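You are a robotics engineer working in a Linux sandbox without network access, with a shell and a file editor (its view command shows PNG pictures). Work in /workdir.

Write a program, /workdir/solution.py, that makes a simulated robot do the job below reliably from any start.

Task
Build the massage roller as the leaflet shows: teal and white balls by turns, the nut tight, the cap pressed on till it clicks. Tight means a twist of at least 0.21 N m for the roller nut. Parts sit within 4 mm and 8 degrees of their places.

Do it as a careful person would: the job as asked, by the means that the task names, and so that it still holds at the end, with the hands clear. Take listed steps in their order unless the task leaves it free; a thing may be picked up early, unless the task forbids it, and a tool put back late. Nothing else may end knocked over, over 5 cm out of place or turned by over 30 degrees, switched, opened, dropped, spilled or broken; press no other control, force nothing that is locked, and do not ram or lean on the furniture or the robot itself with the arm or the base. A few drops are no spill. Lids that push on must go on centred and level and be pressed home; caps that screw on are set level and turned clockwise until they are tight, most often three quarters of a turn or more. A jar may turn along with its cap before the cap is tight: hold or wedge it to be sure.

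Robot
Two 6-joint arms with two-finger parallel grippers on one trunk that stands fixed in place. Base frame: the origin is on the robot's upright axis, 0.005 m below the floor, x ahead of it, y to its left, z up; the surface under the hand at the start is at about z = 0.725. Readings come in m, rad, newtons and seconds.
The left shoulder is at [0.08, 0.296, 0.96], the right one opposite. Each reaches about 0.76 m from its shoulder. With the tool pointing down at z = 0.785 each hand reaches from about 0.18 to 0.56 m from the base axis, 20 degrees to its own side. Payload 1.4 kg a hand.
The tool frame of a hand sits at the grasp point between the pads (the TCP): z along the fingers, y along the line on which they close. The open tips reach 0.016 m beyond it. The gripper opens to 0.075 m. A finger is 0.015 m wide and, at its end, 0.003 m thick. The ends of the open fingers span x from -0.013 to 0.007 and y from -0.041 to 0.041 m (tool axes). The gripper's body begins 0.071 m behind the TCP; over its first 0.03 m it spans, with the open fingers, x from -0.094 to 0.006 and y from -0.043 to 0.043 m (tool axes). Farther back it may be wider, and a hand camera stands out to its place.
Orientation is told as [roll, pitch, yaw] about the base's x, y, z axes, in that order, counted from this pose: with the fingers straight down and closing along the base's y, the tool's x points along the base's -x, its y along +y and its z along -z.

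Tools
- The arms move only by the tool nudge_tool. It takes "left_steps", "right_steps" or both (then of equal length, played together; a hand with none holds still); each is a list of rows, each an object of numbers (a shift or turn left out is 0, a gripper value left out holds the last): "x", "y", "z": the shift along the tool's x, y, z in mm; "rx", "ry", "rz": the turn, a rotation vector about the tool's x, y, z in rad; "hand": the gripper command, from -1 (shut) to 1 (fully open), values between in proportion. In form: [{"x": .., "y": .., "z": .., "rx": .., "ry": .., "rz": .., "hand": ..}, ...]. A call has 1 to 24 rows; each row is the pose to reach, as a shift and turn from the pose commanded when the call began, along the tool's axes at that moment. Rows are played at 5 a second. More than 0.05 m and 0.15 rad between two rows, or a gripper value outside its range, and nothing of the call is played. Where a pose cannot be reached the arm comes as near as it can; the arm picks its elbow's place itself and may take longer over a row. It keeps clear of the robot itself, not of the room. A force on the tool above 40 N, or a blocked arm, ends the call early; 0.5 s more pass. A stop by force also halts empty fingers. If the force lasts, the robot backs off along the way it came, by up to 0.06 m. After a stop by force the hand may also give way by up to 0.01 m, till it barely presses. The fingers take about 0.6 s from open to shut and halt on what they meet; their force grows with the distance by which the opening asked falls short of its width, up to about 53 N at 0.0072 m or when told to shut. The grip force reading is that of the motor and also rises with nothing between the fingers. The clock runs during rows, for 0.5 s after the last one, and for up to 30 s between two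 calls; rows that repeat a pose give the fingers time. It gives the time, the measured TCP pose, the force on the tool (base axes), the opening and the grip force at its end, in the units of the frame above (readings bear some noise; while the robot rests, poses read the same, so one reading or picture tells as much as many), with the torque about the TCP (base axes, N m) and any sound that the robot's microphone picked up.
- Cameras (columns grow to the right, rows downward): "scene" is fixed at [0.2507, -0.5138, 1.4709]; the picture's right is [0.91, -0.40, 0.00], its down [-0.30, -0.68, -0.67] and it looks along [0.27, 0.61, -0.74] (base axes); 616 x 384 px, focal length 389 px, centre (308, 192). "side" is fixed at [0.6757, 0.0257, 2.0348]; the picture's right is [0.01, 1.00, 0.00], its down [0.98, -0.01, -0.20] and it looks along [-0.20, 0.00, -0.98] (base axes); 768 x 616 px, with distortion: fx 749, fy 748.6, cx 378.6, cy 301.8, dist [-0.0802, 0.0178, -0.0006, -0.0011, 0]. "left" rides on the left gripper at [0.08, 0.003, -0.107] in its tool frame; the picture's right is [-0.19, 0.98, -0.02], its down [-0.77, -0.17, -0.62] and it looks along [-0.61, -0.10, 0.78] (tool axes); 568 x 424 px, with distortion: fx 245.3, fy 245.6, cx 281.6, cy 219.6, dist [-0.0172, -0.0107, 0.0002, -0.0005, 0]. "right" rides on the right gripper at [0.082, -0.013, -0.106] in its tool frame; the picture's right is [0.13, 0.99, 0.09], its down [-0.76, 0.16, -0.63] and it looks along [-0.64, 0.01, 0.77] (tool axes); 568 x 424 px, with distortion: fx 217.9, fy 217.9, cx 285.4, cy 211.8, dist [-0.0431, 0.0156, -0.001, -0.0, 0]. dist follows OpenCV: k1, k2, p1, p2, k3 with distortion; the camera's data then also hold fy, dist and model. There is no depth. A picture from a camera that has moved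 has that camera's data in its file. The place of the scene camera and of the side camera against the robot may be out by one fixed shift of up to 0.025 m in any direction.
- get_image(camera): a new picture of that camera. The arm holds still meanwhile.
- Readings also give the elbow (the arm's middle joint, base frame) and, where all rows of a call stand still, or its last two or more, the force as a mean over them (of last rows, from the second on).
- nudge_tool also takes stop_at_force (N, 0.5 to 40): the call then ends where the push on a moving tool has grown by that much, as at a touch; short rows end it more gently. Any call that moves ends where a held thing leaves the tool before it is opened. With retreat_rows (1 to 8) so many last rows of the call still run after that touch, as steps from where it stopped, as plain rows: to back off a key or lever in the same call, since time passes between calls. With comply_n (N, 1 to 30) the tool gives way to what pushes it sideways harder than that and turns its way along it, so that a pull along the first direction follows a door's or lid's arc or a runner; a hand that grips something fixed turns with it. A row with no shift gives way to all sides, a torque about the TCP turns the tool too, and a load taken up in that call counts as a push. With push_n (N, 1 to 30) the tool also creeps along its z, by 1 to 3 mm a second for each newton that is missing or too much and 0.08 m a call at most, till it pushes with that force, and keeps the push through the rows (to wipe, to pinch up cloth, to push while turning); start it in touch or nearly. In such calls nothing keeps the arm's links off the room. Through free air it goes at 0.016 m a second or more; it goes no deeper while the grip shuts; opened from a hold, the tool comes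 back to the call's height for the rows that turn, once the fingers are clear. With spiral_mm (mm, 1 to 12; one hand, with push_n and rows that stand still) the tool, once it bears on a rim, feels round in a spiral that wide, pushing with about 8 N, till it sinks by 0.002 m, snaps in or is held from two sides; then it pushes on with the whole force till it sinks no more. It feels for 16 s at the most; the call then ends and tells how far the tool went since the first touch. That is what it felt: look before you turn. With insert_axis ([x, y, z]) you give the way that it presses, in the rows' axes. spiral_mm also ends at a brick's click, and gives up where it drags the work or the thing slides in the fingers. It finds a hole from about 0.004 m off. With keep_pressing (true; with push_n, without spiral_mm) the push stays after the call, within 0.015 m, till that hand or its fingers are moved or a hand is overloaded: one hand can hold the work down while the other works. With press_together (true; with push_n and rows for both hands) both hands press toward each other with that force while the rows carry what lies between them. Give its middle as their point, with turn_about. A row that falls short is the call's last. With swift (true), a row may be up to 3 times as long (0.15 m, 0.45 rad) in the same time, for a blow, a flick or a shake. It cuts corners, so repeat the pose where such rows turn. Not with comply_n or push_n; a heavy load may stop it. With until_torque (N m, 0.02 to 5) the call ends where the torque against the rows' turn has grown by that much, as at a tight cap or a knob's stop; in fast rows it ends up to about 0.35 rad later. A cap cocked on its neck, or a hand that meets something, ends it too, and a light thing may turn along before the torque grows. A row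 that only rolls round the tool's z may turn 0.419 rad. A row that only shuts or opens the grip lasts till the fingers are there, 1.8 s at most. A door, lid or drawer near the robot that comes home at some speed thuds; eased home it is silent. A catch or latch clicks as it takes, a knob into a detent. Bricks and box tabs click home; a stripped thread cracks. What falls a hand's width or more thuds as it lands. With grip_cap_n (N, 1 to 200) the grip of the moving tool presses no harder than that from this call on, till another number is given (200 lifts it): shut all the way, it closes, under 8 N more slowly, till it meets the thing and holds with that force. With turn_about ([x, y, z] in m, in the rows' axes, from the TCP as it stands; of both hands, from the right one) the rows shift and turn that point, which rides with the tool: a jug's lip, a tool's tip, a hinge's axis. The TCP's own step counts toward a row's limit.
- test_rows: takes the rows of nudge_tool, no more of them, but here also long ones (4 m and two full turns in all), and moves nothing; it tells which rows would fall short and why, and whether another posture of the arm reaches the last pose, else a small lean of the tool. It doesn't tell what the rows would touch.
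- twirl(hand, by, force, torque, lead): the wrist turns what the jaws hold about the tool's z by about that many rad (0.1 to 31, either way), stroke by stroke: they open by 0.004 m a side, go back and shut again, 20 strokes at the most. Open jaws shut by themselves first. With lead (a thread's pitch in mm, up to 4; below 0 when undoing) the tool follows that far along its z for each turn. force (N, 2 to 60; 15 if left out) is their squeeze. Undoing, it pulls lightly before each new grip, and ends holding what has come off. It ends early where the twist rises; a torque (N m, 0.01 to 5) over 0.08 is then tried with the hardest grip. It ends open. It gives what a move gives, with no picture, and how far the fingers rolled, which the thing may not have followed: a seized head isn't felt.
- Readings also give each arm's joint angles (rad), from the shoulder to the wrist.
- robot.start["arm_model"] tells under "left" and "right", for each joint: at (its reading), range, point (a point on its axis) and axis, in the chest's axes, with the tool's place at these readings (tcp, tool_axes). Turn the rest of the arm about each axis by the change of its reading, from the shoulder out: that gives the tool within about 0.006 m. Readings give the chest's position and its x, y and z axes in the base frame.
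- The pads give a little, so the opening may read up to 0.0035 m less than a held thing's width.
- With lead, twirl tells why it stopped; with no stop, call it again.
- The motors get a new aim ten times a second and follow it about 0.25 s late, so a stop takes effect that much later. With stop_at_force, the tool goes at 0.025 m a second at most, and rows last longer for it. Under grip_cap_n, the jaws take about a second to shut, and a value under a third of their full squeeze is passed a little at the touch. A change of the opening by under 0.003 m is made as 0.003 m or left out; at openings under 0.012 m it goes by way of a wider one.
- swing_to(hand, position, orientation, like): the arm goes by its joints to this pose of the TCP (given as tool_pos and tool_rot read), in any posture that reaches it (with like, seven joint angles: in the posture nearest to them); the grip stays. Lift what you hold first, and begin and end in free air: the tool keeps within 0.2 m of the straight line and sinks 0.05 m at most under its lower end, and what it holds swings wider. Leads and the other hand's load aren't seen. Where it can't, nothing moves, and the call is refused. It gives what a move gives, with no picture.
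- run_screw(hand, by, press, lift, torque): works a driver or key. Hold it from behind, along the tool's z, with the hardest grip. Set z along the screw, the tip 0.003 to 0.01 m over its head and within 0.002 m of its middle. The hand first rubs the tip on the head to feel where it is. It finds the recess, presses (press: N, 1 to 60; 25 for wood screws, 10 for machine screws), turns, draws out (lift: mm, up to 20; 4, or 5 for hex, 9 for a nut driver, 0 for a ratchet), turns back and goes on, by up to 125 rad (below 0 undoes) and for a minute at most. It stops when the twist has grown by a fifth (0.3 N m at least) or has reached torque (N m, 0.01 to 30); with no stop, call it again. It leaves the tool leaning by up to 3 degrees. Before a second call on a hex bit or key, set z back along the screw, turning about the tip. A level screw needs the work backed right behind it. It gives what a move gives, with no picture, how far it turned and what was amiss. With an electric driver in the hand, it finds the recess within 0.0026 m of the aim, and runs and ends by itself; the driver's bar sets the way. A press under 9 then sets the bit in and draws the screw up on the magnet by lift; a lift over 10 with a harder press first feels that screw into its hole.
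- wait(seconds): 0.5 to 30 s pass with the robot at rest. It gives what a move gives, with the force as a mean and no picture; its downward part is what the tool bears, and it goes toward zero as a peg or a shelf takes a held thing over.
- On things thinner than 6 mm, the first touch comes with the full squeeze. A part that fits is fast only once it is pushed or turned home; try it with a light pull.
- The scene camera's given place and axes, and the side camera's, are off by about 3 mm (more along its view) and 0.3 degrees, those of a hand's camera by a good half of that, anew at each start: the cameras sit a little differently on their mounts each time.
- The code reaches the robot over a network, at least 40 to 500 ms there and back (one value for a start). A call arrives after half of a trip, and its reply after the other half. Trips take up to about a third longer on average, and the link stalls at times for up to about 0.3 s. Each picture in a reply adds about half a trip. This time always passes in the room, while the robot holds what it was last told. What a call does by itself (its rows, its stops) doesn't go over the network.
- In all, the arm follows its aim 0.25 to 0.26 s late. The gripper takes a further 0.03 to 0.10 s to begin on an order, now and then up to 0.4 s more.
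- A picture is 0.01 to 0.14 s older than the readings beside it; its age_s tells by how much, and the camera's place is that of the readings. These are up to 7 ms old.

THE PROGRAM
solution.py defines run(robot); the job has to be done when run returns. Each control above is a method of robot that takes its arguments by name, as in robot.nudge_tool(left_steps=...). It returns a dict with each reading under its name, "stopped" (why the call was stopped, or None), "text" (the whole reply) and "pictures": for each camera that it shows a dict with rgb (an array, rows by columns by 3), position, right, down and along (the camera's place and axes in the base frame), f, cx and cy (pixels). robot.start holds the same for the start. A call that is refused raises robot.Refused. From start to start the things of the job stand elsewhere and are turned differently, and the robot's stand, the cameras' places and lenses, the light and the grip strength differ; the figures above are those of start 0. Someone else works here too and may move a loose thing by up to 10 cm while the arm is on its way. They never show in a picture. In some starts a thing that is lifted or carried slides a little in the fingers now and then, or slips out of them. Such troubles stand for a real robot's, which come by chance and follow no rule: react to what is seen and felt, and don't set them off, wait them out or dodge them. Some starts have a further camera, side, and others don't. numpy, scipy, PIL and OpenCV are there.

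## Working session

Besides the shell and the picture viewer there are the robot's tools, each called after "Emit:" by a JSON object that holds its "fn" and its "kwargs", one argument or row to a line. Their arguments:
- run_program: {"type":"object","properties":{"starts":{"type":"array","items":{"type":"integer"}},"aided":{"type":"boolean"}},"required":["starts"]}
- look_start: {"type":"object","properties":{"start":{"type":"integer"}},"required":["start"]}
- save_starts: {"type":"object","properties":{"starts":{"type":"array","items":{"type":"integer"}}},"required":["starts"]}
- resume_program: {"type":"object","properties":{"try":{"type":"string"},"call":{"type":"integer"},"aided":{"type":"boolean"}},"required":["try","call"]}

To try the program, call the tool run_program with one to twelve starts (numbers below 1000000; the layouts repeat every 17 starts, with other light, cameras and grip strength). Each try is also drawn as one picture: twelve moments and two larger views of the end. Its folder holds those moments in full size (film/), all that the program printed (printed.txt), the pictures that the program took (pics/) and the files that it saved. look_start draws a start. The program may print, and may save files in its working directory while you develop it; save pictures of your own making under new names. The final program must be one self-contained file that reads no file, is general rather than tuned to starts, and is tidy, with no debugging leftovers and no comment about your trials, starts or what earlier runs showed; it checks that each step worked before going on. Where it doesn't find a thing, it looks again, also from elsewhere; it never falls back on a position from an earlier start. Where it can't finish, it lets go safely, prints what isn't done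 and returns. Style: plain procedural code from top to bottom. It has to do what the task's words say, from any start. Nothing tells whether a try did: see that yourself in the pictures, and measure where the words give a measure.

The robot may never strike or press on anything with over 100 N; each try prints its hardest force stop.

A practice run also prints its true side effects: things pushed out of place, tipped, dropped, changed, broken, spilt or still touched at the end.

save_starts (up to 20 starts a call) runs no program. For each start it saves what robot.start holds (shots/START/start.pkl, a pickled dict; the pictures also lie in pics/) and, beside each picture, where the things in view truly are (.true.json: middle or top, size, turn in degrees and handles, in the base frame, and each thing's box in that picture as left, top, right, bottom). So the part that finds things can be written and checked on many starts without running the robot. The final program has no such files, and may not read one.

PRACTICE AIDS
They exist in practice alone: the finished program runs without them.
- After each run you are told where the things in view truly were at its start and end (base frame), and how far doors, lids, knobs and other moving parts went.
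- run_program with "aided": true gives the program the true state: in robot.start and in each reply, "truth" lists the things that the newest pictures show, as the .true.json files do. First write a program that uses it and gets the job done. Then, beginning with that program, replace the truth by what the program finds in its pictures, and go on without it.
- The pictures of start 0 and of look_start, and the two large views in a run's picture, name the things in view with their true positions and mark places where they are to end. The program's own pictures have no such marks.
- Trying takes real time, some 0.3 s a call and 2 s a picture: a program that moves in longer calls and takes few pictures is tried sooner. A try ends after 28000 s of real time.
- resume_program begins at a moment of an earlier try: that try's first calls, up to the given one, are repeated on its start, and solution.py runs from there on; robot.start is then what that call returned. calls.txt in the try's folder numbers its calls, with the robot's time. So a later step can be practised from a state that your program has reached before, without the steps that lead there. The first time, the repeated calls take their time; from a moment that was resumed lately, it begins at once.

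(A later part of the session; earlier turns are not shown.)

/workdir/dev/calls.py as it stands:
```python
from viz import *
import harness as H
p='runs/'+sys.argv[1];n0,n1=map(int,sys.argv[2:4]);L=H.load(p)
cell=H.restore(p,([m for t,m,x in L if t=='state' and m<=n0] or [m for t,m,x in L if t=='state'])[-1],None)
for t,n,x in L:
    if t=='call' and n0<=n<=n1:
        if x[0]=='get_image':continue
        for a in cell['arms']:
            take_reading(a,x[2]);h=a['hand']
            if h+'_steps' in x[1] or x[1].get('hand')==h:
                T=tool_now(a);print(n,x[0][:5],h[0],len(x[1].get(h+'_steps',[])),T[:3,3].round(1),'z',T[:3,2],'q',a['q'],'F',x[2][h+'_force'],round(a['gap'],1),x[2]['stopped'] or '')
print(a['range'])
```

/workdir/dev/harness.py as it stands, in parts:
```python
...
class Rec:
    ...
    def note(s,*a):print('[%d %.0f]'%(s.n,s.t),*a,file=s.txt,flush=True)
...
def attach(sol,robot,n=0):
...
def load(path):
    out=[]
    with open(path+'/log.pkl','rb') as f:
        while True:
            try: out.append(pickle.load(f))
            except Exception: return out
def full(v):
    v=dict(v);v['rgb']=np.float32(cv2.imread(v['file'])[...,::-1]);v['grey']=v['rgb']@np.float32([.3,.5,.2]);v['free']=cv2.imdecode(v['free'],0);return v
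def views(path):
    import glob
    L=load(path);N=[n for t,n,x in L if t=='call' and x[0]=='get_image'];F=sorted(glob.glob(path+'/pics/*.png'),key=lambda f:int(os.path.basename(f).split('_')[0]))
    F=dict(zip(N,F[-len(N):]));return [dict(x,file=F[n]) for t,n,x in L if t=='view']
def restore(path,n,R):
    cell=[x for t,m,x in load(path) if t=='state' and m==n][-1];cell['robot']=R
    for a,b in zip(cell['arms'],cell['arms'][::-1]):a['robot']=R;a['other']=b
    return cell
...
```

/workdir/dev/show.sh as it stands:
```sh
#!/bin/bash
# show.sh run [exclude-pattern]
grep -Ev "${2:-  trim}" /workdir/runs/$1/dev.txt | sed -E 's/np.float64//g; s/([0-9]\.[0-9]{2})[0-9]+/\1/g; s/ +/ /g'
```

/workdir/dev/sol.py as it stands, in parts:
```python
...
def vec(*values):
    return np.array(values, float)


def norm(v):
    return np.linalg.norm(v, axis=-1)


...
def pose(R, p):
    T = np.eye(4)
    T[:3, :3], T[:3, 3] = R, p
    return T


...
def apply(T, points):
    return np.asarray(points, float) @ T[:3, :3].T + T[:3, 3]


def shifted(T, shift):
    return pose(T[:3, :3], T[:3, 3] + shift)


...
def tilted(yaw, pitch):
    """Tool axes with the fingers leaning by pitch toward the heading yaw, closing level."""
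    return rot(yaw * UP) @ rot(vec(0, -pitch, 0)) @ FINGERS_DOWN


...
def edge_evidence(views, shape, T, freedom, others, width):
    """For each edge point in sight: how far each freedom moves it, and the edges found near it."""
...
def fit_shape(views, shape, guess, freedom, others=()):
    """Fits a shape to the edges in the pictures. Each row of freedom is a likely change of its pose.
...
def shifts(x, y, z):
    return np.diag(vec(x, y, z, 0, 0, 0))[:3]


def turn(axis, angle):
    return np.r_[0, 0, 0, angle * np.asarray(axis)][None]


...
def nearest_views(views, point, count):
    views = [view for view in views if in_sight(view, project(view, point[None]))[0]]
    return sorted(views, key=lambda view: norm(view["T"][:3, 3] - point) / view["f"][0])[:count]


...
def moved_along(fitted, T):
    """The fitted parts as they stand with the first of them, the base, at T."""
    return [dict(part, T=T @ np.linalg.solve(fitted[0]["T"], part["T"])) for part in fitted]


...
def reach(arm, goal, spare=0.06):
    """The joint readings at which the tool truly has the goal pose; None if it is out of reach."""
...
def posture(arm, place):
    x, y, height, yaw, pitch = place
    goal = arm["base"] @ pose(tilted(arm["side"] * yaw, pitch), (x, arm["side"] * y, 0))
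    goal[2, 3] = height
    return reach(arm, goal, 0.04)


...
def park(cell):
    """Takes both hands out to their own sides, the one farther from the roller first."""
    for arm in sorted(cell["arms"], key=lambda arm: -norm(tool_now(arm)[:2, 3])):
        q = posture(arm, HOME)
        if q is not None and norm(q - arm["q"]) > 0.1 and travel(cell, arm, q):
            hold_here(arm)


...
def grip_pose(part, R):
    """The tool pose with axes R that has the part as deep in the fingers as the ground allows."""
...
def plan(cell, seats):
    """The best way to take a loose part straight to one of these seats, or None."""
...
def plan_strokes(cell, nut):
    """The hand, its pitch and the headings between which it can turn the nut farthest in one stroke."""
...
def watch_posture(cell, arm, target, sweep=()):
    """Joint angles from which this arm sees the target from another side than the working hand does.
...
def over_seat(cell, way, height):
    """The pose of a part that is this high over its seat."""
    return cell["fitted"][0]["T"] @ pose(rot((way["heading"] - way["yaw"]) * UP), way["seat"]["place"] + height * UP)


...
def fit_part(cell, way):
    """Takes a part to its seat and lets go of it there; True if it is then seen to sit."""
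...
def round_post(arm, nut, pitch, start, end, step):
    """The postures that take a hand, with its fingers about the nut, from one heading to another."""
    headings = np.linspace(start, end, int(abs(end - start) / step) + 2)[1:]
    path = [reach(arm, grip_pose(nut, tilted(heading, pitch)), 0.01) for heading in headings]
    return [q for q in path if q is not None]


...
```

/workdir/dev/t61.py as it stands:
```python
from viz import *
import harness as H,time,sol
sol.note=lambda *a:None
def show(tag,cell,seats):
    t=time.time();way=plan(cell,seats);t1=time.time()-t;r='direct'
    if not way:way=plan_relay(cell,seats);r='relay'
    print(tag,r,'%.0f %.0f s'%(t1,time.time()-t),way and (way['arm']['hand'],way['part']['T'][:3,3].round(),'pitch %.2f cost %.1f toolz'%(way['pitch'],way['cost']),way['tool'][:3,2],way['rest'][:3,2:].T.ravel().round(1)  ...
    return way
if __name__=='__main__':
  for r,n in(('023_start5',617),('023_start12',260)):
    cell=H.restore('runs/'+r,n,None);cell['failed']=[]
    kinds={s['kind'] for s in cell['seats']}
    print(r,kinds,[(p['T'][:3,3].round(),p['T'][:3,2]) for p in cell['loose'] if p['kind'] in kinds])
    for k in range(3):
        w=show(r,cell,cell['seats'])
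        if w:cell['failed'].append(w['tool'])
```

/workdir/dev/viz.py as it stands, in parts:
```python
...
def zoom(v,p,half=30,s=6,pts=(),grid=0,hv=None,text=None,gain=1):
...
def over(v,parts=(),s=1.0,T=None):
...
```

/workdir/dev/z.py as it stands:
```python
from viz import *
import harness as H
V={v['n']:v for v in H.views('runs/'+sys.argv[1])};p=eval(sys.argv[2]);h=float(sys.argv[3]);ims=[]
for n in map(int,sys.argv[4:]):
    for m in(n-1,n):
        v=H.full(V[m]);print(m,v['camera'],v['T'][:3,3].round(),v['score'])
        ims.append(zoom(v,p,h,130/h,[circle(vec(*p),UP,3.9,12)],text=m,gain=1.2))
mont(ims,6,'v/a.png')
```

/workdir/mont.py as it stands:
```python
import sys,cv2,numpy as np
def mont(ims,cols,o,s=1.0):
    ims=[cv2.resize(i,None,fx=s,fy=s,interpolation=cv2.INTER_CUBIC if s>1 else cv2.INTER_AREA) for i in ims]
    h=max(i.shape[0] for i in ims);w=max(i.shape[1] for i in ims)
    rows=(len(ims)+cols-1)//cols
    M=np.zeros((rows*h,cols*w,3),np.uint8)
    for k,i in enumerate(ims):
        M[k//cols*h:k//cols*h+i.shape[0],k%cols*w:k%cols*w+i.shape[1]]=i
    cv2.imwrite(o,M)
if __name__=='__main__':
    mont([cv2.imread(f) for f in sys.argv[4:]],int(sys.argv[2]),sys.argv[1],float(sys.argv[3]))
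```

```bash
cd /workdir && dev/show.sh 028_start100 'trim|  base' | sed -E 's/array//g; s/[()]//g; s/ ,/,/g' | awk '/STROKES/{f=1} f' | cut -c1-140 | tail -42; grep -h STROKES runs/02[358]*/dev.txt | sed -E 's/([0-9]\.[0-9]{2})[0-9]+/\1/g' | cut -d' ' -f4- | sort | uniq -c
```

```text
[1429 2871] MARK stroke cpu 702
[1432 2877] turn 0.27 0.23 [1.1, -3.8, 14.5] [-2.43 3.92 -4.96] 26.5
[1433 2878] turn -0.13 0.18 [0.2, -1.4, 15.1] [-2.26 7.14 -6.03] 26.20
[1434 2880] turn -0.53 0.16 [0.8, -0.9, 16.1] [-1.67 9.29 -6.53] 26.20
[1435 2882] turn -0.93 0.16 [-3.9, 0.8, 12.8] [-0.58 10.48 -6.74] 26.20
[1436 2883] turn -1.32 0.16 [-2.9, 0.0, 13.3] [ 2.36 11.46 -6.1 ] 26.0
[1437 2885] turn -1.7 0.11 [-6.7, 1.1, 12.9] [ 4.6 9.52 -5.74] 26.0
[1442 2893] NUT [ -9.38 -5.68 155.7 ] 0.43
[1446 2900] MARK stroke cpu 702
[1449 2906] turn 0.27 0.21 [-1.1, -2.6, 14.7] [-2.37 5.9 -5.13] 26.20
[1450 2907] turn -0.11 0.24 [-2.1, -0.5, 17.1] [-2.55 10.56 -6.07] 26.20
[1451 2909] turn -0.51 0.18 [-2.4, 1.8, 16.8] [-1.87 13.6 -6.59] 26.20
[1452 2910] turn -0.92 0.11 [-5.8, 3.1, 15.1] [ 0.16 15.72 -6.63] 26.20
[1453 2912] turn -1.31 0.1 [-6.0, 3.6, 14.9] [ 4.64 16.66 -6.03] 26.0
[1454 2913] turn -1.68 0.14 [-5.6, 2.2, 14.9] [ 9.16 16.4 -5.36] 26.0
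[1459 2922] NUT [ -3.87 -2.86 155.09] 0.53
[1460 2924] MARK stroke cpu 703
[1463 2929] turn 0.28 0.21 [0.9, -3.1, 16.1] [-2.02 4.04 -4.78] 27.2
[1464 2931] turn -0.11 0.18 [-2.3, -1.4, 17.2] [-2.41 6.42 -5.8 ] 27.0
[1465 2932] turn -0.51 0.19 [-1.0, -0.5, 17.5] [-1.79 8.44 -6.39] 27.0
[1466 2934] turn -0.91 0.13 [-3.9, 1.8, 16.0] [-0.41 9.77 -6.82] 27.0
[1467 2935] turn -1.3 0.16 [-4.4, 1.7, 14.5] [ 1.33 9.51 -6.06] 27.0
[1468 2937] turn -1.69 0.13 [-6.5, 0.8, 14.8] [ 3.68 8.51 -5.68] 26.70
[1473 2945] NUT [ -5.31 -3.29 154.77] 0.50
[1475 2949] MARK stroke cpu 704
[1478 2954] turn 0.27 0.17 [1.2, -3.3, 14.3] [-1.56 4.79 -4.92] 26.5
[1479 2956] turn -0.13 0.14 [0.9, -2.6, 14.7] [-2.05 7.92 -6.14] 26.5
[1480 2957] turn -0.53 0.11 [0.4, -1.3, 15.7] [-1.14 9.58 -6.88] 26.20
[1481 2959] turn -0.92 0.12 [-3.1, 1.3, 13.2] [-0.05 10.87 -6.9 ] 26.20
[1482 2960] turn -1.31 0.14 [-3.7, 1.6, 13.7] [ 2.79 11.42 -6.2 ] 26.20
[1483 2962] turn -1.7 0.12 [-6.2, 1.3, 12.6] [ 5.12 10.29 -5.61] 26.0
[1488 2970] NUT [-10.06 -6.05 154.7 ] 0.46
[1491 2976] MARK stroke cpu 705
[1494 2981] turn 0.26 0.19 [1.9, -4.0, 13.7] [-3.18 5.97 -4.87] 26.20
[1495 2983] turn -0.13 0.17 [0.6, -2.1, 15.1] [-3.63 11.07 -5.74] 26.20
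[1496 2984] turn -0.52 0.2 [0.7, 0.2, 15.5] [-2.75 14.61 -6.8 ] 26.20
[1497 2986] turn -0.92 0.13 [-5.0, 2.9, 13.4] [-0.16 17.1 -6.69] 26.20
[1498 2987] turn -1.31 0.18 [-4.6, 2.0, 13.6] [ 4.6 18.71 -6.12] 26.20
[1499 2989] turn -1.68 0.14 [-4.6, 1.8, 13.4] [ 9.57 18.48 -5.39] 26.0
[1504 2997] NUT [-14.32 -9.39 154.15] 0.43
[1505 3000] MARK stroke cpu 705
[1509 3005] travel left 5.1 0.7
      1 left 0.3 0.62 -1.72
      1 left 0.3 0.78 -1.57
      1 left 0.6 0.62 -1.72
      1 left 0.6 0.78 -1.57
      1 left 0.75 0.62 -1.72
      3 left 0.9 0.62 -1.72
      1 right 0.3 1.57 -0.78
      2 right 0.3 1.72 -0.62
      1 right 0.3 1.88 -0.47
      1 right 0.3 2.51 0.15
      1 right 0.45 1.72 -0.62
      1 right 0.6 1.25 -0.31
      1 right 0.6 1.41 -0.15
      1 right 0.6 1.57 -0.78
```

```bash
cd /workdir && cat > dev/t72.py <<'E'
import glob,re,sys,numpy as np
np.set_printoptions(suppress=True,precision=1,linewidth=170)
for f in sorted(sum([glob.glob('runs/%s*/dev.txt'%a) for a in sys.argv[1:]],[])):
    t=open(f).read().replace('np.float64','');m=re.search(r'STROKES (\w+) (\S+) (\S+) (\S+)',t)
    if not m:continue
    D=np.array([x.split() for x in re.findall(r'  turn .*\] \[([^\]]*)\]',t)],float)
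    F=np.array([x.split(',') for x in re.findall(r'  turn .* \[([^\]]*,[^\]]*)\]',t)],float)
    W=np.array(re.findall(r'  turn \S+ (\S+)',t),float)
    N=np.array([x.split() for x in re.findall(r'NUT \[([^\]]*)\]',t)],float)
    k=np.linalg.norm(D[:,:2],axis=1).argmax()
    print(f.split('/')[1][:13].ljust(13),m[1][0],m[2],m[3][:4],m[4][:5],'n',len(N),'maxdisp',D[k],'wander',N[-1]-N[0],'F',F.mean(0),'tw %.2f %.2f'%(np.median(W),W[-1]))
E
python dev/t72.py 023 025 028; python dev/calls.py 028_start100 1490 1510
```

```text
023_start1    r 0.6 1.25 -0.31 n 26 maxdisp [-5.6  0.8 -3.7] wander [ 0.3  0.3 -7.7] F [-1.3 -1.6 14.5] tw 0.10 0.57
023_start10   r 0.3 1.88 -0.47 n 17 maxdisp [-5.9 -0.1 -5.3] wander [-0.1  0.3 -7.9] F [-0.3 -0.6 13.8] tw 0.13 0.54
023_start16   l 0.3 0.78 -1.57 n 18 maxdisp [-2.5 -2.3 -2.5] wander [ 0.8  0.4 -8.1] F [-1.2 -0.8 14.5] tw 0.09 0.49
023_start2    r 0.6 1.41 -0.15 n 25 maxdisp [-5.1 -1.2 -6. ] wander [-0.2  0.1 -8.4] F [-0.8 -1.5 13.9] tw 0.11 0.58
023_start4    r 0.6 1.57 -0.78 n 18 maxdisp [-8.2  3.5 -6.3] wander [-0.2  0.5 -7.6] F [-0.9 -1.2 14. ] tw 0.12 0.57
023_start9    l 0.3 0.62 -1.72 n 18 maxdisp [-3.1 -0.6 -4.7] wander [-0.9  0.3 -6.8] F [-1.6 -0.4 13.5] tw 0.12 0.58
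025_start11   r 0.45 1.72 -0.62 n 18 maxdisp [-4.1 -1.4 -4.1] wander [-0.3  0.4 -8. ] F [-0.7 -1.5 14.1] tw 0.10 0.60
025_start13   r 0.3 1.72 -0.62 n 18 maxdisp [-4.5  2.2 -3.4] wander [-0.   0.5 -7.8] F [-2.  -1.8 13.7] tw 0.09 0.53
025_start14   l 0.6 0.62 -1.72 n 17 maxdisp [-3.   3.6 -4.2] wander [-0.4 -0.  -7.5] F [-2.3 -0.4 14.5] tw 0.11 0.56
025_start15   l 0.9 0.62 -1.72 n 18 maxdisp [-2.8  4.7 -6. ] wander [-0.6  0.7 -7.3] F [-1.4 -1.5 14. ] tw 0.15 0.61
025_start20   r 0.3 1.72 -0.62 n 18 maxdisp [-3.4  1.1 -3.2] wander [ 0.1  0.5 -7.4] F [-1.  -1.1 14.1] tw 0.10 0.59
025_start29   l 0.6 0.78 -1.57 n 18 maxdisp [-2.1  3.6 -5.1] wander [-0.6  0.1 -7.5] F [-0.8 -1.5 13.6] tw 0.11 0.56
025_start7    l 0.75 0.62 -1.72 n 18 maxdisp [-2.3  3.2 -6.8] wander [-0.9  1.  -8. ] F [-0.7 -1.8 13.5] tw 0.14 0.64
028_start100  l 0.9 0.62 -1.72 n 8 maxdisp [ 9.6 18.5 -5.4] wander [-11.8  -8.7  -2.8] F [-2.2 -0.3 14.4] tw 0.16 0.14
028_start103  l 0.9 0.62 -1.72 n 18 maxdisp [-6.  -3.2 -6.6] wander [-0.7 -0.1 -8.9] F [-0.9 -2.4 13.5] tw 0.14 0.57
028_start22   r 0.3 1.57 -0.78 n 18 maxdisp [-3.1  1.3 -2.8] wander [ 0.3  0.3 -7.9] F [-1.5 -1.9 14.1] tw 0.11 0.51
028_start25   r 0.3 2.51 0.157 n 18 maxdisp [-3.1 -2.3 -3. ] wander [-0.4 -0.1 -7.6] F [-1.  -1.5 14.1] tw 0.10 0.62
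1490 nudge l 5 [-14.2  -5.6 151.4] z [ 0.6   0.45 -0.66] q [0.74 1.05 0.73 1.25 2.38 1.34] F [-6.6, 6.3, -2.0] 44.0 
1491 nudge l 5 [-11.4  -8.1 151.8] z [ 0.61  0.44 -0.66] q [0.74 1.05 0.73 1.23 2.38 1.34] F [-4.3, 4.8, -0.3] 44.0 
1492 nudge l 3 [-11.   -8.5 151.8] z [ 0.61  0.44 -0.66] q [0.74 1.05 0.73 1.23 2.38 1.34] F [-2.1, 3.4, -0.9] 26.5 
1493 nudge l 7 [-13.4  -8.4 148. ] z [ 0.6   0.44 -0.67] q [0.74 1.05 0.73 1.24 2.37 1.34] F [-5.5, 7.2, 12.8] 26.5 
1494 nudge l 6 [-14.8  -1.9 146.8] z [ 0.75  0.21 -0.63] q [0.72 0.72 1.4  0.5  2.28 0.79] F [1.9, -4.0, 13.7] 26.2 
1495 nudge l 5 [-15.8   4.  146. ] z [ 0.76 -0.09 -0.64] q [0.66 0.56 1.7  0.12 2.   0.36] F [0.6, -2.1, 15.1] 26.2 
1496 nudge l 5 [-15.1   8.5 145. ] z [ 0.66 -0.37 -0.66] q [ 0.56  0.51  1.8  -0.    1.63  0.02] F [0.7, 0.2, 15.5] 26.2 
1497 nudge l 5 [-12.4  12.  145.1] z [ 0.45 -0.59 -0.67] q [ 0.46  0.54  1.74  0.08  1.25 -0.31] F [-5.0, 2.9, 13.4] 26.2 
1498 nudge l 5 [ -7.   14.4 145.7] z [ 0.19 -0.72 -0.67] q [ 0.38  0.65  1.52  0.37  0.94 -0.69] F [-4.6, 2.0, 13.6] 26.2 
1499 nudge l 5 [ -1.3  14.7 146.5] z [-0.08 -0.74 -0.67] q [ 0.35  0.88  1.06  0.91  0.75 -1.17] F [-4.6, 1.8, 13.4] 26.0 
1500 nudge l 7 [ -0.   12.  150.4] z [-0.08 -0.75 -0.66] q [ 0.35  0.88  1.06  0.91  0.74 -1.18] F [-5.3, 2.5, -1.6] 26.0 
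1501 nudge l 3 [ -1.9   9.9 151.5] z [-0.09 -0.75 -0.65] q [ 0.35  0.88  1.06  0.91  0.73 -1.18] F [4.4, -0.2, 0.2] 44.0 
1502 nudge l 23 [-12.   -7.9 156.8] z [ 0.62  0.48 -0.62] q [0.76 1.1  0.62 1.33 2.44 1.39] F [-8.8, 11.7, -1.8] 44.0 
1505 nudge l 5 [-15.9 -10.3 153.2] z [ 0.6   0.47 -0.65] q [0.75 1.1  0.62 1.33 2.4  1.39] F [2.3, -3.9, 1.1] 44.0 
1506 nudge l 3 [-17.8 -13.3 151.3] z [ 0.59  0.46 -0.67] q [0.75 1.1  0.62 1.33 2.38 1.39] F [-1.6, -0.7, -0.2] 19.2 
1507 nudge l 2 [-17.8 -13.3 151.2] z [ 0.59  0.46 -0.67] q [0.75 1.1  0.62 1.33 2.38 1.39] F [-0.7, 0.1, 0.8] 19.0 
1508 nudge l 3 [-18.  -13.4 151.3] z [ 0.59  0.45 -0.67] q [0.76 1.1  0.62 1.33 2.38 1.39] F [2.4, -3.3, 0.7] 44.0 
1509 nudge l 7 [-18.1 -13.7 164.6] z [ 0.59  0.45 -0.67] q [0.76 1.12 0.52 1.41 2.38 1.39] F [-8.7, 9.2, -2.1] 44.0 
1510 nudge l 24 [-193.3  383.5  217.7] z [ 0.04  0.03 -1.  ] q [-0.25  0.07  1.86  1.19  1.57 -0.69] F [5.1, 0.1, 0.4] 44.0 
[[-2.58 -1.54  0.03 -1.54  0.03 -2.06]
 [ 3.02  2.06  3.05  1.54  3.11  2.06]]
```

```bash
cd /workdir && python dev/z.py 028_start100 '(-8,-5,100)' 110 1442 1473 1488 1504 && grep -A22 STROKES runs/028_start100/dev.txt | sed -E 's/np.float64//g; s/([0-9]\.[0-9]{2})[0-9]+/\1/g; s/ +/ /g' | cut -c1-120; grep "  base" runs/028_start100/dev.txt | tail -9| sed -E 's/([0-9]\.[0-9]{2})[0-9]+/\1/g'; grep "  turn" runs/025_start15/dev.txt | sed -n '30,36p' | sed -E 's/np.float64//g; s/([0-9]\.[0-9]{2})[0-9]+/\1/g; s/ +/ /g'
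```

```text
1441 left [-114.  -80.  161.] 110
1442 right [-335. -462.  310.] 305
1472 left [-113.  -81.  159.] 109
1473 right [-335. -462.  310.] 292
1487 left [-115.  -80.  162.] 111
1488 right [-335. -462.  310.] 292
1503 left [-117.  -86.  161.] 124
1504 right [-335. -462.  310.] 294
[1393 2809] STROKES left 0.9 0.62 -1.72
[1393 2809] travel left 14.2 0.08
[1399 2821] base 0.45 [-2.6 -0.33] -43
[1399 2821] NUT [ -2.53 -0.67 156.92] 0.51
[1399 2821] trim [-3.09 1.54] [ 2.81 16.87 -12.15 15.38 11.92 10.66]
[1400 2823] trim [-0.71 -0.02] [ 1.43 0.02 -0.17 18.3 -9.66 -0.38]
[1400 2823] MARK stroke cpu 700
[1403 2828] turn -0.15 0.19 [1.4, -2.3, 13.8] [-1.67 4.18 -5.07] 26.0
[1404 2829] turn -0.55 0.16 [2.3, -2.2, 14.0] [-1.58 5.33 -5.58] 26.0
[1405 2831] turn -0.94 0.14 [-1.2, -0.9, 11.7] [-0.74 6.66 -5.93] 26.0
[1406 2832] turn -1.34 0.17 [-2.8, -1.3, 11.9] [ 0.95 6.75 -5.13] 26.0
[1407 2834] turn -1.7 0.08 [-6.1, 0.9, 11.7] [ 2.34 6.74 -4.49] 26.0
[1412 2842] base 0.30 [-1.88 -1.91] -53
[1412 2842] NUT [ -2.02 -1.71 156.61] 0.57
[1412 2842] trim [ 0.11 -2.16] [ 4.49 21.36 -13.45 9.73 9.56 12.78]
[1413 2845] trim [ 0.3 -2.03] [ 1.9 0.76 -0.1 -19.33 -12.85 -0.38]
[1414 2846] trim [ 0.07 -0.59] [ -0.13 -0.91 0.44 -21.47 -15.95 0.04]
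[1414 2846] MARK stroke cpu 701
[1417 2851] turn 0.25 0.18 [1.2, -4.1, 14.2] [-2.12 3.54 -4.34] 27.0
[1418 2853] turn -0.14 0.17 [1.4, -2.8, 14.5] [-2.79 5.24 -5.55] 26.70
[1419 2854] turn -0.54 0.12 [0.6, -1.3, 15.2] [-2.88 6.58 -6.26] 26.70
[1420 2856] turn -0.93 0.17 [-3.1, 0.2, 11.9] [-2.04 8.12 -6.34] 26.70
[1421 2858] turn -1.33 0.15 [-4.7, 1.2, 14.5] [-0.58 8.23 -5.84] 26.5
[1389 2798]   base 0.56 [0.51 0.58] 7
[1399 2821]   base 0.45 [-2.6  -0.33] -43
[1412 2842]   base 0.30 [-1.88 -1.91] -53
[1427 2868]   base 0.34 [-4.65 -2.58] -20
[1442 2893]   base 0.35 [-9.44 -5.6 ] 30
[1459 2922]   base 0.33 [-4.14 -2.48] 2
[1473 2945]   base 0.35 [-5.37 -3.22] 40
[1488 2970]   base 0.31 [-9.93 -6.25] -10
[1504 2997]   base 0.30 [-14.07  -9.72] 40
[929 1653] turn 0.26 0.17 [2.2, -2.9, 14.8] [-2.1 2.19 -4.67] 26.4
[930 1655] turn -0.14 0.16 [0.7, -1.8, 14.4] [-2.1 3.13 -5.88] 26.20
[931 1656] turn -0.55 0.14 [2.1, -2.0, 14.2] [-2.6 3.46 -6.45] 26.20
[932 1658] turn -0.94 0.14 [-1.1, -0.5, 12.5] [-2.52 4.11 -6.51] 26.20
[933 1660] turn -1.34 0.15 [-4.2, -0.9, 12.6] [-1.98 4.06 -6.33] 26.0
[934 1662] turn -1.7 0.1 [-6.7, -1.2, 14.0] [-1.3 3.83 -5.75] 26.0
[944 1679] turn 0.25 0.19 [1.2, -3.5, 14.1] [-2.17 2.12 -4.73] 26.59
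```

View /workdir/v/a.png

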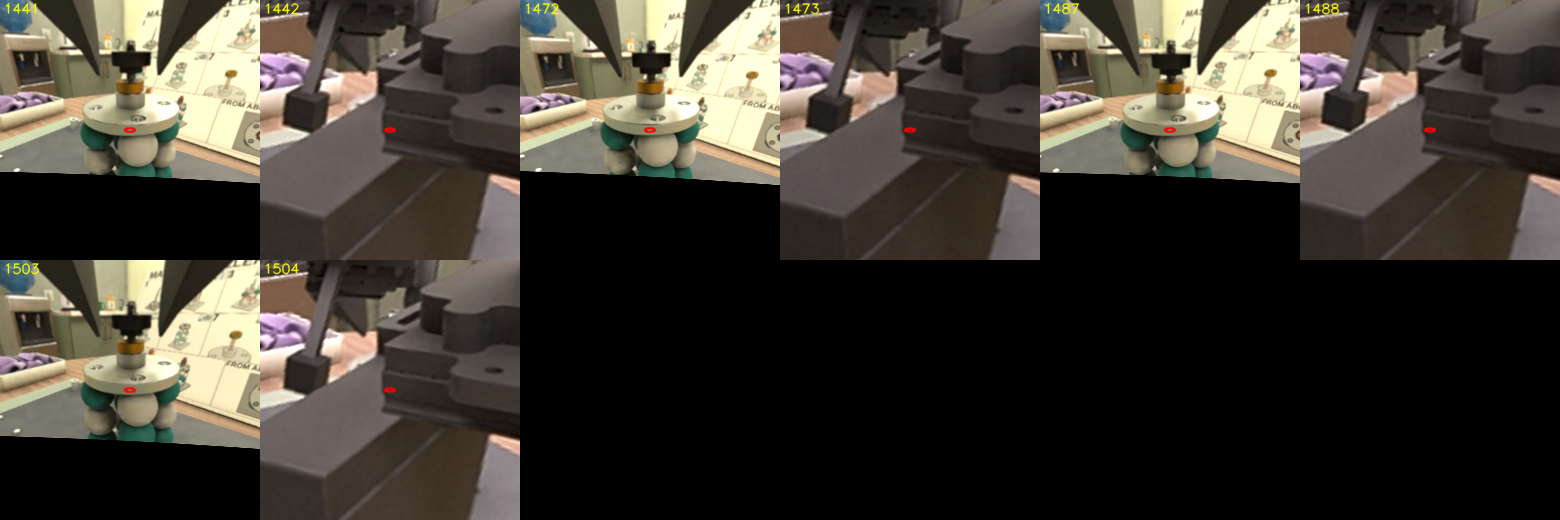

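```bash
cd /workdir && for r in 023_start16 023_start9 025_start14 025_start15 025_start29 025_start7 028_start103 025_start11 023_start4 028_start25; do echo $r $(grep -A3 STROKES runs/$r/dev.txt | grep travel | cut -d']' -f2) $(awk '/STROKES/{f=1} f' runs/$r/dev.txt | grep "  base" | head -12 | awk '{printf "%.2f ",$4}'); done
cat > dev/t73.py <<'E'
from t61 import *
r='runs/028_start100';V={v['n']:v for v in H.views(r)};L=H.load(r);S=[n for t,n,x in L if t=='state']
cell=H.restore(r,1400,None);T0=pose(rot(.007*UP),(.5,.58,0));F=moved_along(cell['fitted'],T0)
fr=np.vstack([shifts(2, 2, 0)[:2], turn(UP, 0.04)])
for n in(1399,1412,1427,1442,1459):
    vs=[H.full(V[n-1]),H.full(V[n])]
    for w in(vs[:1],vs[1:],vs):
        T,s=fit_shape(w,SHAPES['base'],T0,fr,F[1:]);e=edge_evidence(w,SHAPES['base'],T0,fr,F[1:],3)
        print(n,T[:2,3],round(s,2),len(e[0]) if e else 0,end=' | ')
    print()
mont([over(v,F[:1],1.3) for v in vs],2,'v/a.png')
E
python dev/t73.py
```

```text
023_start16 0.47 0.46 0.46 0.45 0.46 0.45 0.46 0.43 0.44 0.44 0.43 0.44
023_start9 0.46 0.46 0.49 0.49 0.49 0.50 0.50 0.49 0.48 0.49 0.50 0.51
025_start14 0.53 0.48 0.48 0.49 0.47 0.49 0.46 0.49 0.50 0.49 0.48 0.48
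025_start15 0.63 0.58 0.55 0.56 0.56 0.56 0.52 0.53 0.58 0.58 0.56 0.57
025_start29 0.55 0.49 0.46 0.49 0.49 0.47 0.49 0.47 0.47 0.47 0.46 0.45
025_start7 0.61 0.57 0.56 0.56 0.56 0.56 0.57 0.58 0.57 0.59 0.58 0.58
028_start103 travel left 14.2 0.08 0.61 0.55 0.51 0.50 0.53 0.51 0.52 0.54 0.55 0.56 0.58 0.55
025_start11 0.60 0.57 0.59 0.56 0.55 0.55 0.55 0.53 0.55 0.55 0.56 0.55
023_start4 0.52 0.54 0.57 0.55 0.54 0.55 0.56 0.55 0.55 0.55 0.55 0.54
028_start25 travel right 15.0 0.0 travel left 15.0 0.0 0.59 0.59 0.60 0.59 0.59 0.59 0.58 0.57 0.57 0.56 0.57 0.57
1399 [-0.03  0.28] 0.44 47 | 1399 [0.5  0.58] 0.0 0 | 1399 [-0.03  0.28] 0.44 47 | 
1412 [1.45 0.97] 0.27 25 | 1412 [0.5  0.58] 0.0 0 | 1412 [1.45 0.97] 0.27 25 | 
1427 [1.09 0.54] 0.33 24 | 1427 [0.5  0.58] 0.0 0 | 1427 [1.09 0.54] 0.33 24 | 
1442 [ 0.8 -0.2] 0.31 25 | 1442 [0.5  0.58] 0.0 0 | 1442 [ 0.8 -0.2] 0.31 25 | 
1459 [1.31 0.62] 0.37 26 | 1459 [0.5  0.58] 0.0 0 | 1459 [1.31 0.62] 0.37 26 | 
```

View /workdir/v/a.png

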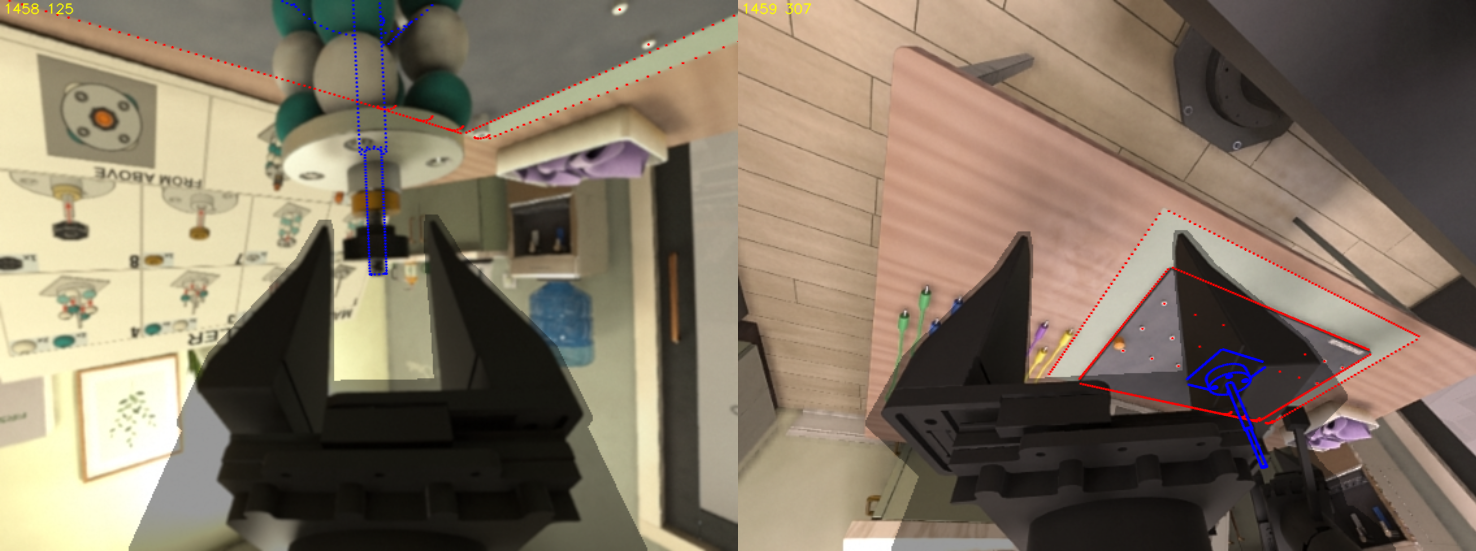

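```bash
cd /workdir && cat > dev/t74.py <<'E'
from t61 import *
import re
for r in sys.argv[1:]:
    r='runs/'+r;t=open(r+'/dev.txt').read();n=int(re.search(r'\[(\d+) \d+\] MARK stroke',t)[1]);V={v['n']:v for v in H.views(r)}
    cell=H.restore(r,n,None);cell.setdefault('failed',[]);nut=cell['fitted'][-1]
    for a in cell['arms']:a['q']=posture(a,HOME)
    s=plan_strokes(cell,nut);arm=s['arm'];arm['q']=reach(arm,shifted(grip_pose(nut,tilted((s['from']+s['to'])/2,s['pitch'])),40*UP),.01)
    sweep=round_post(arm,nut,s['pitch'],s['from']+.3,s['to'],.3)
    q=None if arm['q'] is None else watch_posture(cell,arm['other'],nut['T'][:3,3]+3*UP,sweep)
    m=[k for k in V if k<=n][-2:]
    print(r,arm['hand'],s['pitch'],round(s['from'],2),round(s['to'],2),apply(arm['base'],arm['shoulder']).round(),arm['q'] is not None,q,[V[k]['T'][:3,3].round() for k in m])
E
python dev/t74.py 028_start100 028_start22 025_start11 023_start4 023_start16 025_start29 025_start13
```

```text
runs/028_start100 right 0.9 1.73 -0.63 [-480. -313.  215.] True None [array([-130.,  -29.,  162.]), array([-335., -462.,  310.])]
runs/028_start22 right 0.3 1.57 -0.79 [-392. -219.  236.] True [ 0.53  0.04  1.62  0.89  1.2  -0.44] [array([-138.,  277.,  352.]), array([ -31., -105.,  243.])]
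runs/025_start11 right 0.45 1.73 -0.63 [-427. -268.  230.] True [ 0.44  0.04  1.59  0.88  1.22 -0.43] [array([-180.,  247.,  348.]), array([ -26., -126.,  222.])]
runs/023_start4 right 0.6 1.57 -0.79 [-489. -239.  229.] True [ 0.42  0.63  0.82  1.15  1.07 -0.84] [array([-96., 296., 348.]), array([ -46., -120.,  205.])]
runs/023_start16 left 0.3 0.79 -1.57 [-383.  204.  244.] True [ 0.59  0.23  1.42  0.85  1.19 -0.46] [array([-109.,  -42.,  239.]), array([-139., -275.,  349.])]
runs/025_start29 left 0.6 0.79 -1.57 [-480.  222.  235.] True [ 0.34  0.42  1.16  1.14  1.08 -0.82] [array([-124.,  -48.,  201.]), array([-138., -277.,  348.])]
runs/025_start13 right 0.3 1.73 -0.63 [-401. -264.  241.] True [ 0.63 -0.09  1.79  0.71  1.43 -0.07] [array([-219.,  219.,  348.]), array([ -16., -110.,  239.])]
```

```bash
cd /workdir && cat > dev/z2.py <<'E'
from viz import *
import harness as H
# z2.py run point half n0 n1 [run point half n0 n1 ...]: the six nearest views of a survey
ims=[];A=sys.argv[1:]
for k in range(0,len(A),5):
    r,p,h,a,b=A[k],vec(*eval(A[k+1])),float(A[k+2]),int(A[k+3]),int(A[k+4])
    V=[H.full(v) for v in H.views('runs/'+r) if a<v['n']<=b]
    ims+=[zoom(v,p,h,110/h,[],text=v['n'],gain=1.3) for v in nearest_views(V,p,6)]
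mont(ims,6,'v/a.png')
E
python dev/z2.py 028_start102 '(11,-152,10)' 30 1120 1151 028_start103 '(-150,36,5)' 30 685 714 028_start109 '(160,60,-4)' 90 200 240;  grep SURVEY runs/028_start109/dev.txt | sed -E 's/np.float64//g' | grep -o "^\[[0-9 ]*\]\|('ro'.*" | paste -sd' ' | cut -c1-700; dev/show.sh 028_start103 '\]   |MARK|NUT|trimmed' | sed -E 's/array//g; s/[()]//g; s/ ,/,/g' | awk '/^.948/{f=1} f' | cut -c1-200 | head -14
```

```text
[39 91] ('ro', 108, 120, 53, (1.0), (0.64)), ('ro', 95, 72, 53, (1.0), (0.63)), ('ro', 109, 189, 53, (1.0), (0.62)), ('ro', 101, 243, 53, (1.0), (0.58))] [158 348] ('ro', 108, 119, 54, (1.0), (0.62))] [223 504] [250 587] [279 675] [308 765] [337 856] [366 944] [395 1030] [424 1118] [453 1209] [482 1297] [511 1386]
[948 1689] SURVEY 13 3 ['ca', -25, -283, 1, 1.0, 0.72, 'wa', 118, 13, 4, 1.0, 0.73, 'nu', 16, -149, 11, 1.0, 0.77]
[948 1689] SITS washer 0.31 [-1.14 0.13 -2.45]
[948 1689] MISHAP
[977 1755] SURVEY 13 3 ['ca', -25, -283, 1, 1.0, 0.71, 'wa', 118, 13, 4, 1.0, 0.78, 'nu', 15, -149, 11, 1.0, 0.78]
[977 1755] PLAN 'left', 'washer', [117.67, 13.09, 4.44], 1.0, [ 0., 0., 135.], [ 0.75, -0.94, -0.16, 5., 7.66]
[979 1773] pick 50 0.65 [0.3 0.09 0.01] 112 True
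[981 1776] pick 28 0.66 [-0.17 -0.33 0.03] 103 True
[983 1779] pick 0 0.67 [-0.08 -0.44 0.08] 48 True
[984 1781] gap 20.6 [1.14 1.92 1.33]
[1002 1806] entered [ -1.76 0.22 -10.86]
[1009 1815] SITS washer 0.63 [-0.97 0.41 -0.01]
[1013 1827] PLAN 'right', 'nut', [ 15.46, -149.43, 10.79], 1.0, [ 0., 0., 156.8], [0.45, 1.57, 0.47, 5., 2.67]
[1015 1832] pick 50 0.69 [-0.02 0.39 0.03] 255 True
[1017 1834] pick 28 0.63 [-0.04 -0.14 -0.01] 232 True
```

View /workdir/v/a.png

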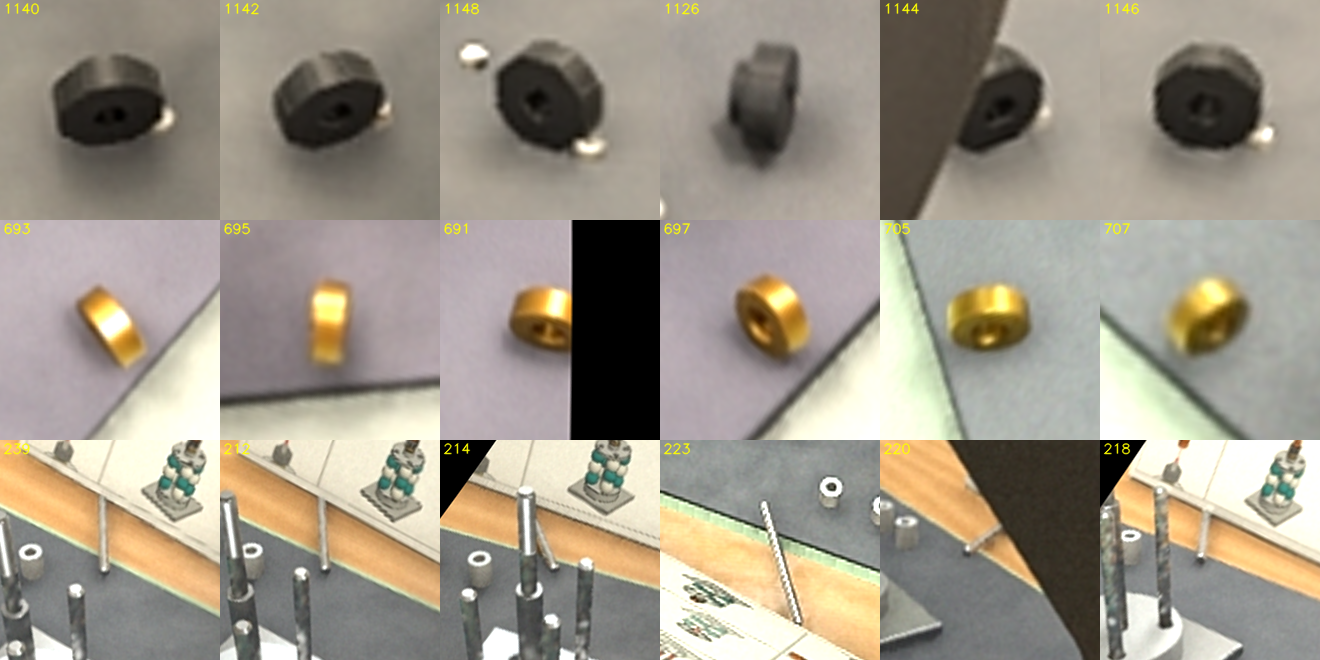

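```bash
cd /workdir && cat > dev/t75.py <<'E'
from t61 import *
import copy
# the four rods' plans at different grip heights
for r in sys.argv[2:]:
  L=H.load('runs/'+r);n=[n for t,n,x in L if t=='state'][0]
  for h in eval(sys.argv[1]):
    GRIPS['rod']=(h,8,1.05);cell=H.restore('runs/'+r,n,None);cell['failed']=[];seats=list(STEPS['the rods']);out=[]
    while seats:
        w=plan(cell,seats)
        if not w:out.append(None);break
        out.append('%s%.2f %.1f'%(w['arm']['hand'][0],w['pitch'],w['cost']));seats=[s for s in seats if s is not w['seat']]
        cell['loose']=[p for p in cell['loose'] if p is not w['part']];cell['fitted'].append({'kind':'rod','T':over_seat(cell,w,0)})
    print(r,h,out,flush=True)
E
nproc; for r in 028_start100 028_start110 028_start22 028_start109; do python dev/t75.py 43,33,25 $r & done | sort; wait
cat > solution.py <<'E'
import sys,os;sys.path.insert(0,'/workdir/dev')
import harness,sol
def run(robot):
    R=harness.attach(sol,robot,112);cell=harness.restore('/workdir/runs/028_start110',112,R)
    sol.GRIPS['rod']=(28,8,1.05)
    for k in range(2):
        way=sol.plan(cell,cell['seats']);sol.note('PLAN',way['arm']['hand'],way['pitch'],way['part']['T'][:3,3])
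        ok=sol.fit_part(cell,way);print(ok)
        if not ok:break
        cell['seats']=[s for s in cell['seats'] if s is not way['seat']];sol.park(cell)
E
```

```text
2
028_start100 25 ['l1.05 1.4', 'l0.90 1.6', 'l0.60 6.9', None]
028_start100 33 ['l1.05 1.4', 'l0.90 1.4', 'l0.75 4.8', 'r1.35 4.9']
028_start100 43 ['l1.05 1.3', 'l1.05 1.4', 'l0.75 4.7', 'r1.35 2.5']
028_start109 25 ['l1.05 1.4', 'l0.90 1.6', 'l1.05 1.9', 'r1.05 2.3']
028_start109 33 ['l1.05 1.4', 'l0.90 1.5', 'l1.05 1.8', 'r0.90 2.2']
028_start109 43 ['l1.05 1.3', 'l1.05 1.4', 'l1.05 1.8', 'r1.20 1.9']
028_start110 25 ['l1.05 1.7', 'r1.05 2.1', 'r0.90 2.3', 'r1.05 2.7']
028_start110 33 ['l1.05 1.5', 'r1.05 2.1', 'r0.90 2.2', 'l1.05 2.6']
028_start110 43 ['l1.05 1.5', 'r1.05 2.1', 'r0.75 2.3', 'l1.05 2.6']
028_start22 25 ['l0.90 1.6', 'l1.05 1.5', 'l1.05 1.8', 'r1.05 2.0']
028_start22 33 ['l0.90 1.5', 'l1.05 1.5', 'l1.05 1.8', 'r1.05 1.9']
028_start22 43 ['l1.05 1.4', 'l1.20 1.5', 'l1.20 1.7', 'r1.05 1.9']
```

Emit:
{"fn": "resume_program", "kwargs": {
  "try": "028_start110",
  "call": 112
}}

```text
start 110: the program ran to its end; ended at 239 s after 11 calls; force stops 0; side effects: none; picture: runs/029_start110/film.png
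truly, at the start (base frame, m): steel rod middle [0.69, 0.026, 0.785], turned -93.0 degrees; steel rod middle [0.648, -0.012, 0.785], turned -147.0 degrees; steel rod middle [0.625, -0.02, 0.785], turned -78.0 degrees; steel rod middle [0.615, -0.046, 0.785], turned 61.0 degrees; massage ball middle [0.342, -0.135, 0.745], turned -39.0 degrees; massage ball middle [0.213, -0.207, 0.737], turned -98.0 degrees; massage ball middle [0.56, 0.093, 0.745], turned -158.0 degrees; massage ball middle [0.375, -0.082, 0.745], turned 95.0 degrees; massage ball middle [0.55, 0.197, 0.745], turned -108.0 degrees; massage ball middle [0.217, -0.105, 0.745], turned 7.0 degrees; massage ball middle [0.507, 0.04, 0.745], turned -153.0 degrees; massage ball middle [0.266, -0.042, 0.745], turned 57.0 degrees; massage ball middle [0.514, 0.122, 0.745], turned -135.0 degrees; massage ball middle [0.604, 0.134, 0.745], turned -47.0 degrees; massage ball middle [0.416, 0.083, 0.745], turned -41.0 degrees; massage ball middle [0.335, 0.012, 0.745], turned 75.0 degrees
truly, at the end (base frame, m): steel rod middle [0.474, -0.027, 0.797], turned -94.0 degrees; steel rod middle [0.676, 0.023, 0.735], turned 72.0 degrees; steel rod middle [0.687, -0.017, 0.735], turned -85.0 degrees; steel rod middle [0.473, -0.085, 0.797], turned 26.0 degrees; massage ball middle [0.342, -0.135, 0.745], turned -39.0 degrees; massage ball middle [0.213, -0.207, 0.737], turned -98.0 degrees; massage ball middle [0.56, 0.093, 0.745], turned -158.0 degrees; massage ball middle [0.375, -0.082, 0.745], turned 95.0 degrees; massage ball middle [0.55, 0.197, 0.745], turned -108.0 degrees; massage ball middle [0.217, -0.105, 0.745], turned 7.0 degrees; massage ball middle [0.507, 0.04, 0.745], turned -153.0 degrees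; massage ball middle [0.266, -0.042, 0.745], turned 57.0 degrees; massage ball middle [0.514, 0.122, 0.745], turned -135.0 degrees; massage ball middle [0.604, 0.134, 0.745], turned -47.0 degrees; massage ball middle [0.416, 0.083, 0.745], turned -41.0 degrees; massage ball middle [0.335, 0.012, 0.745], turned 75.0 degrees
False
```

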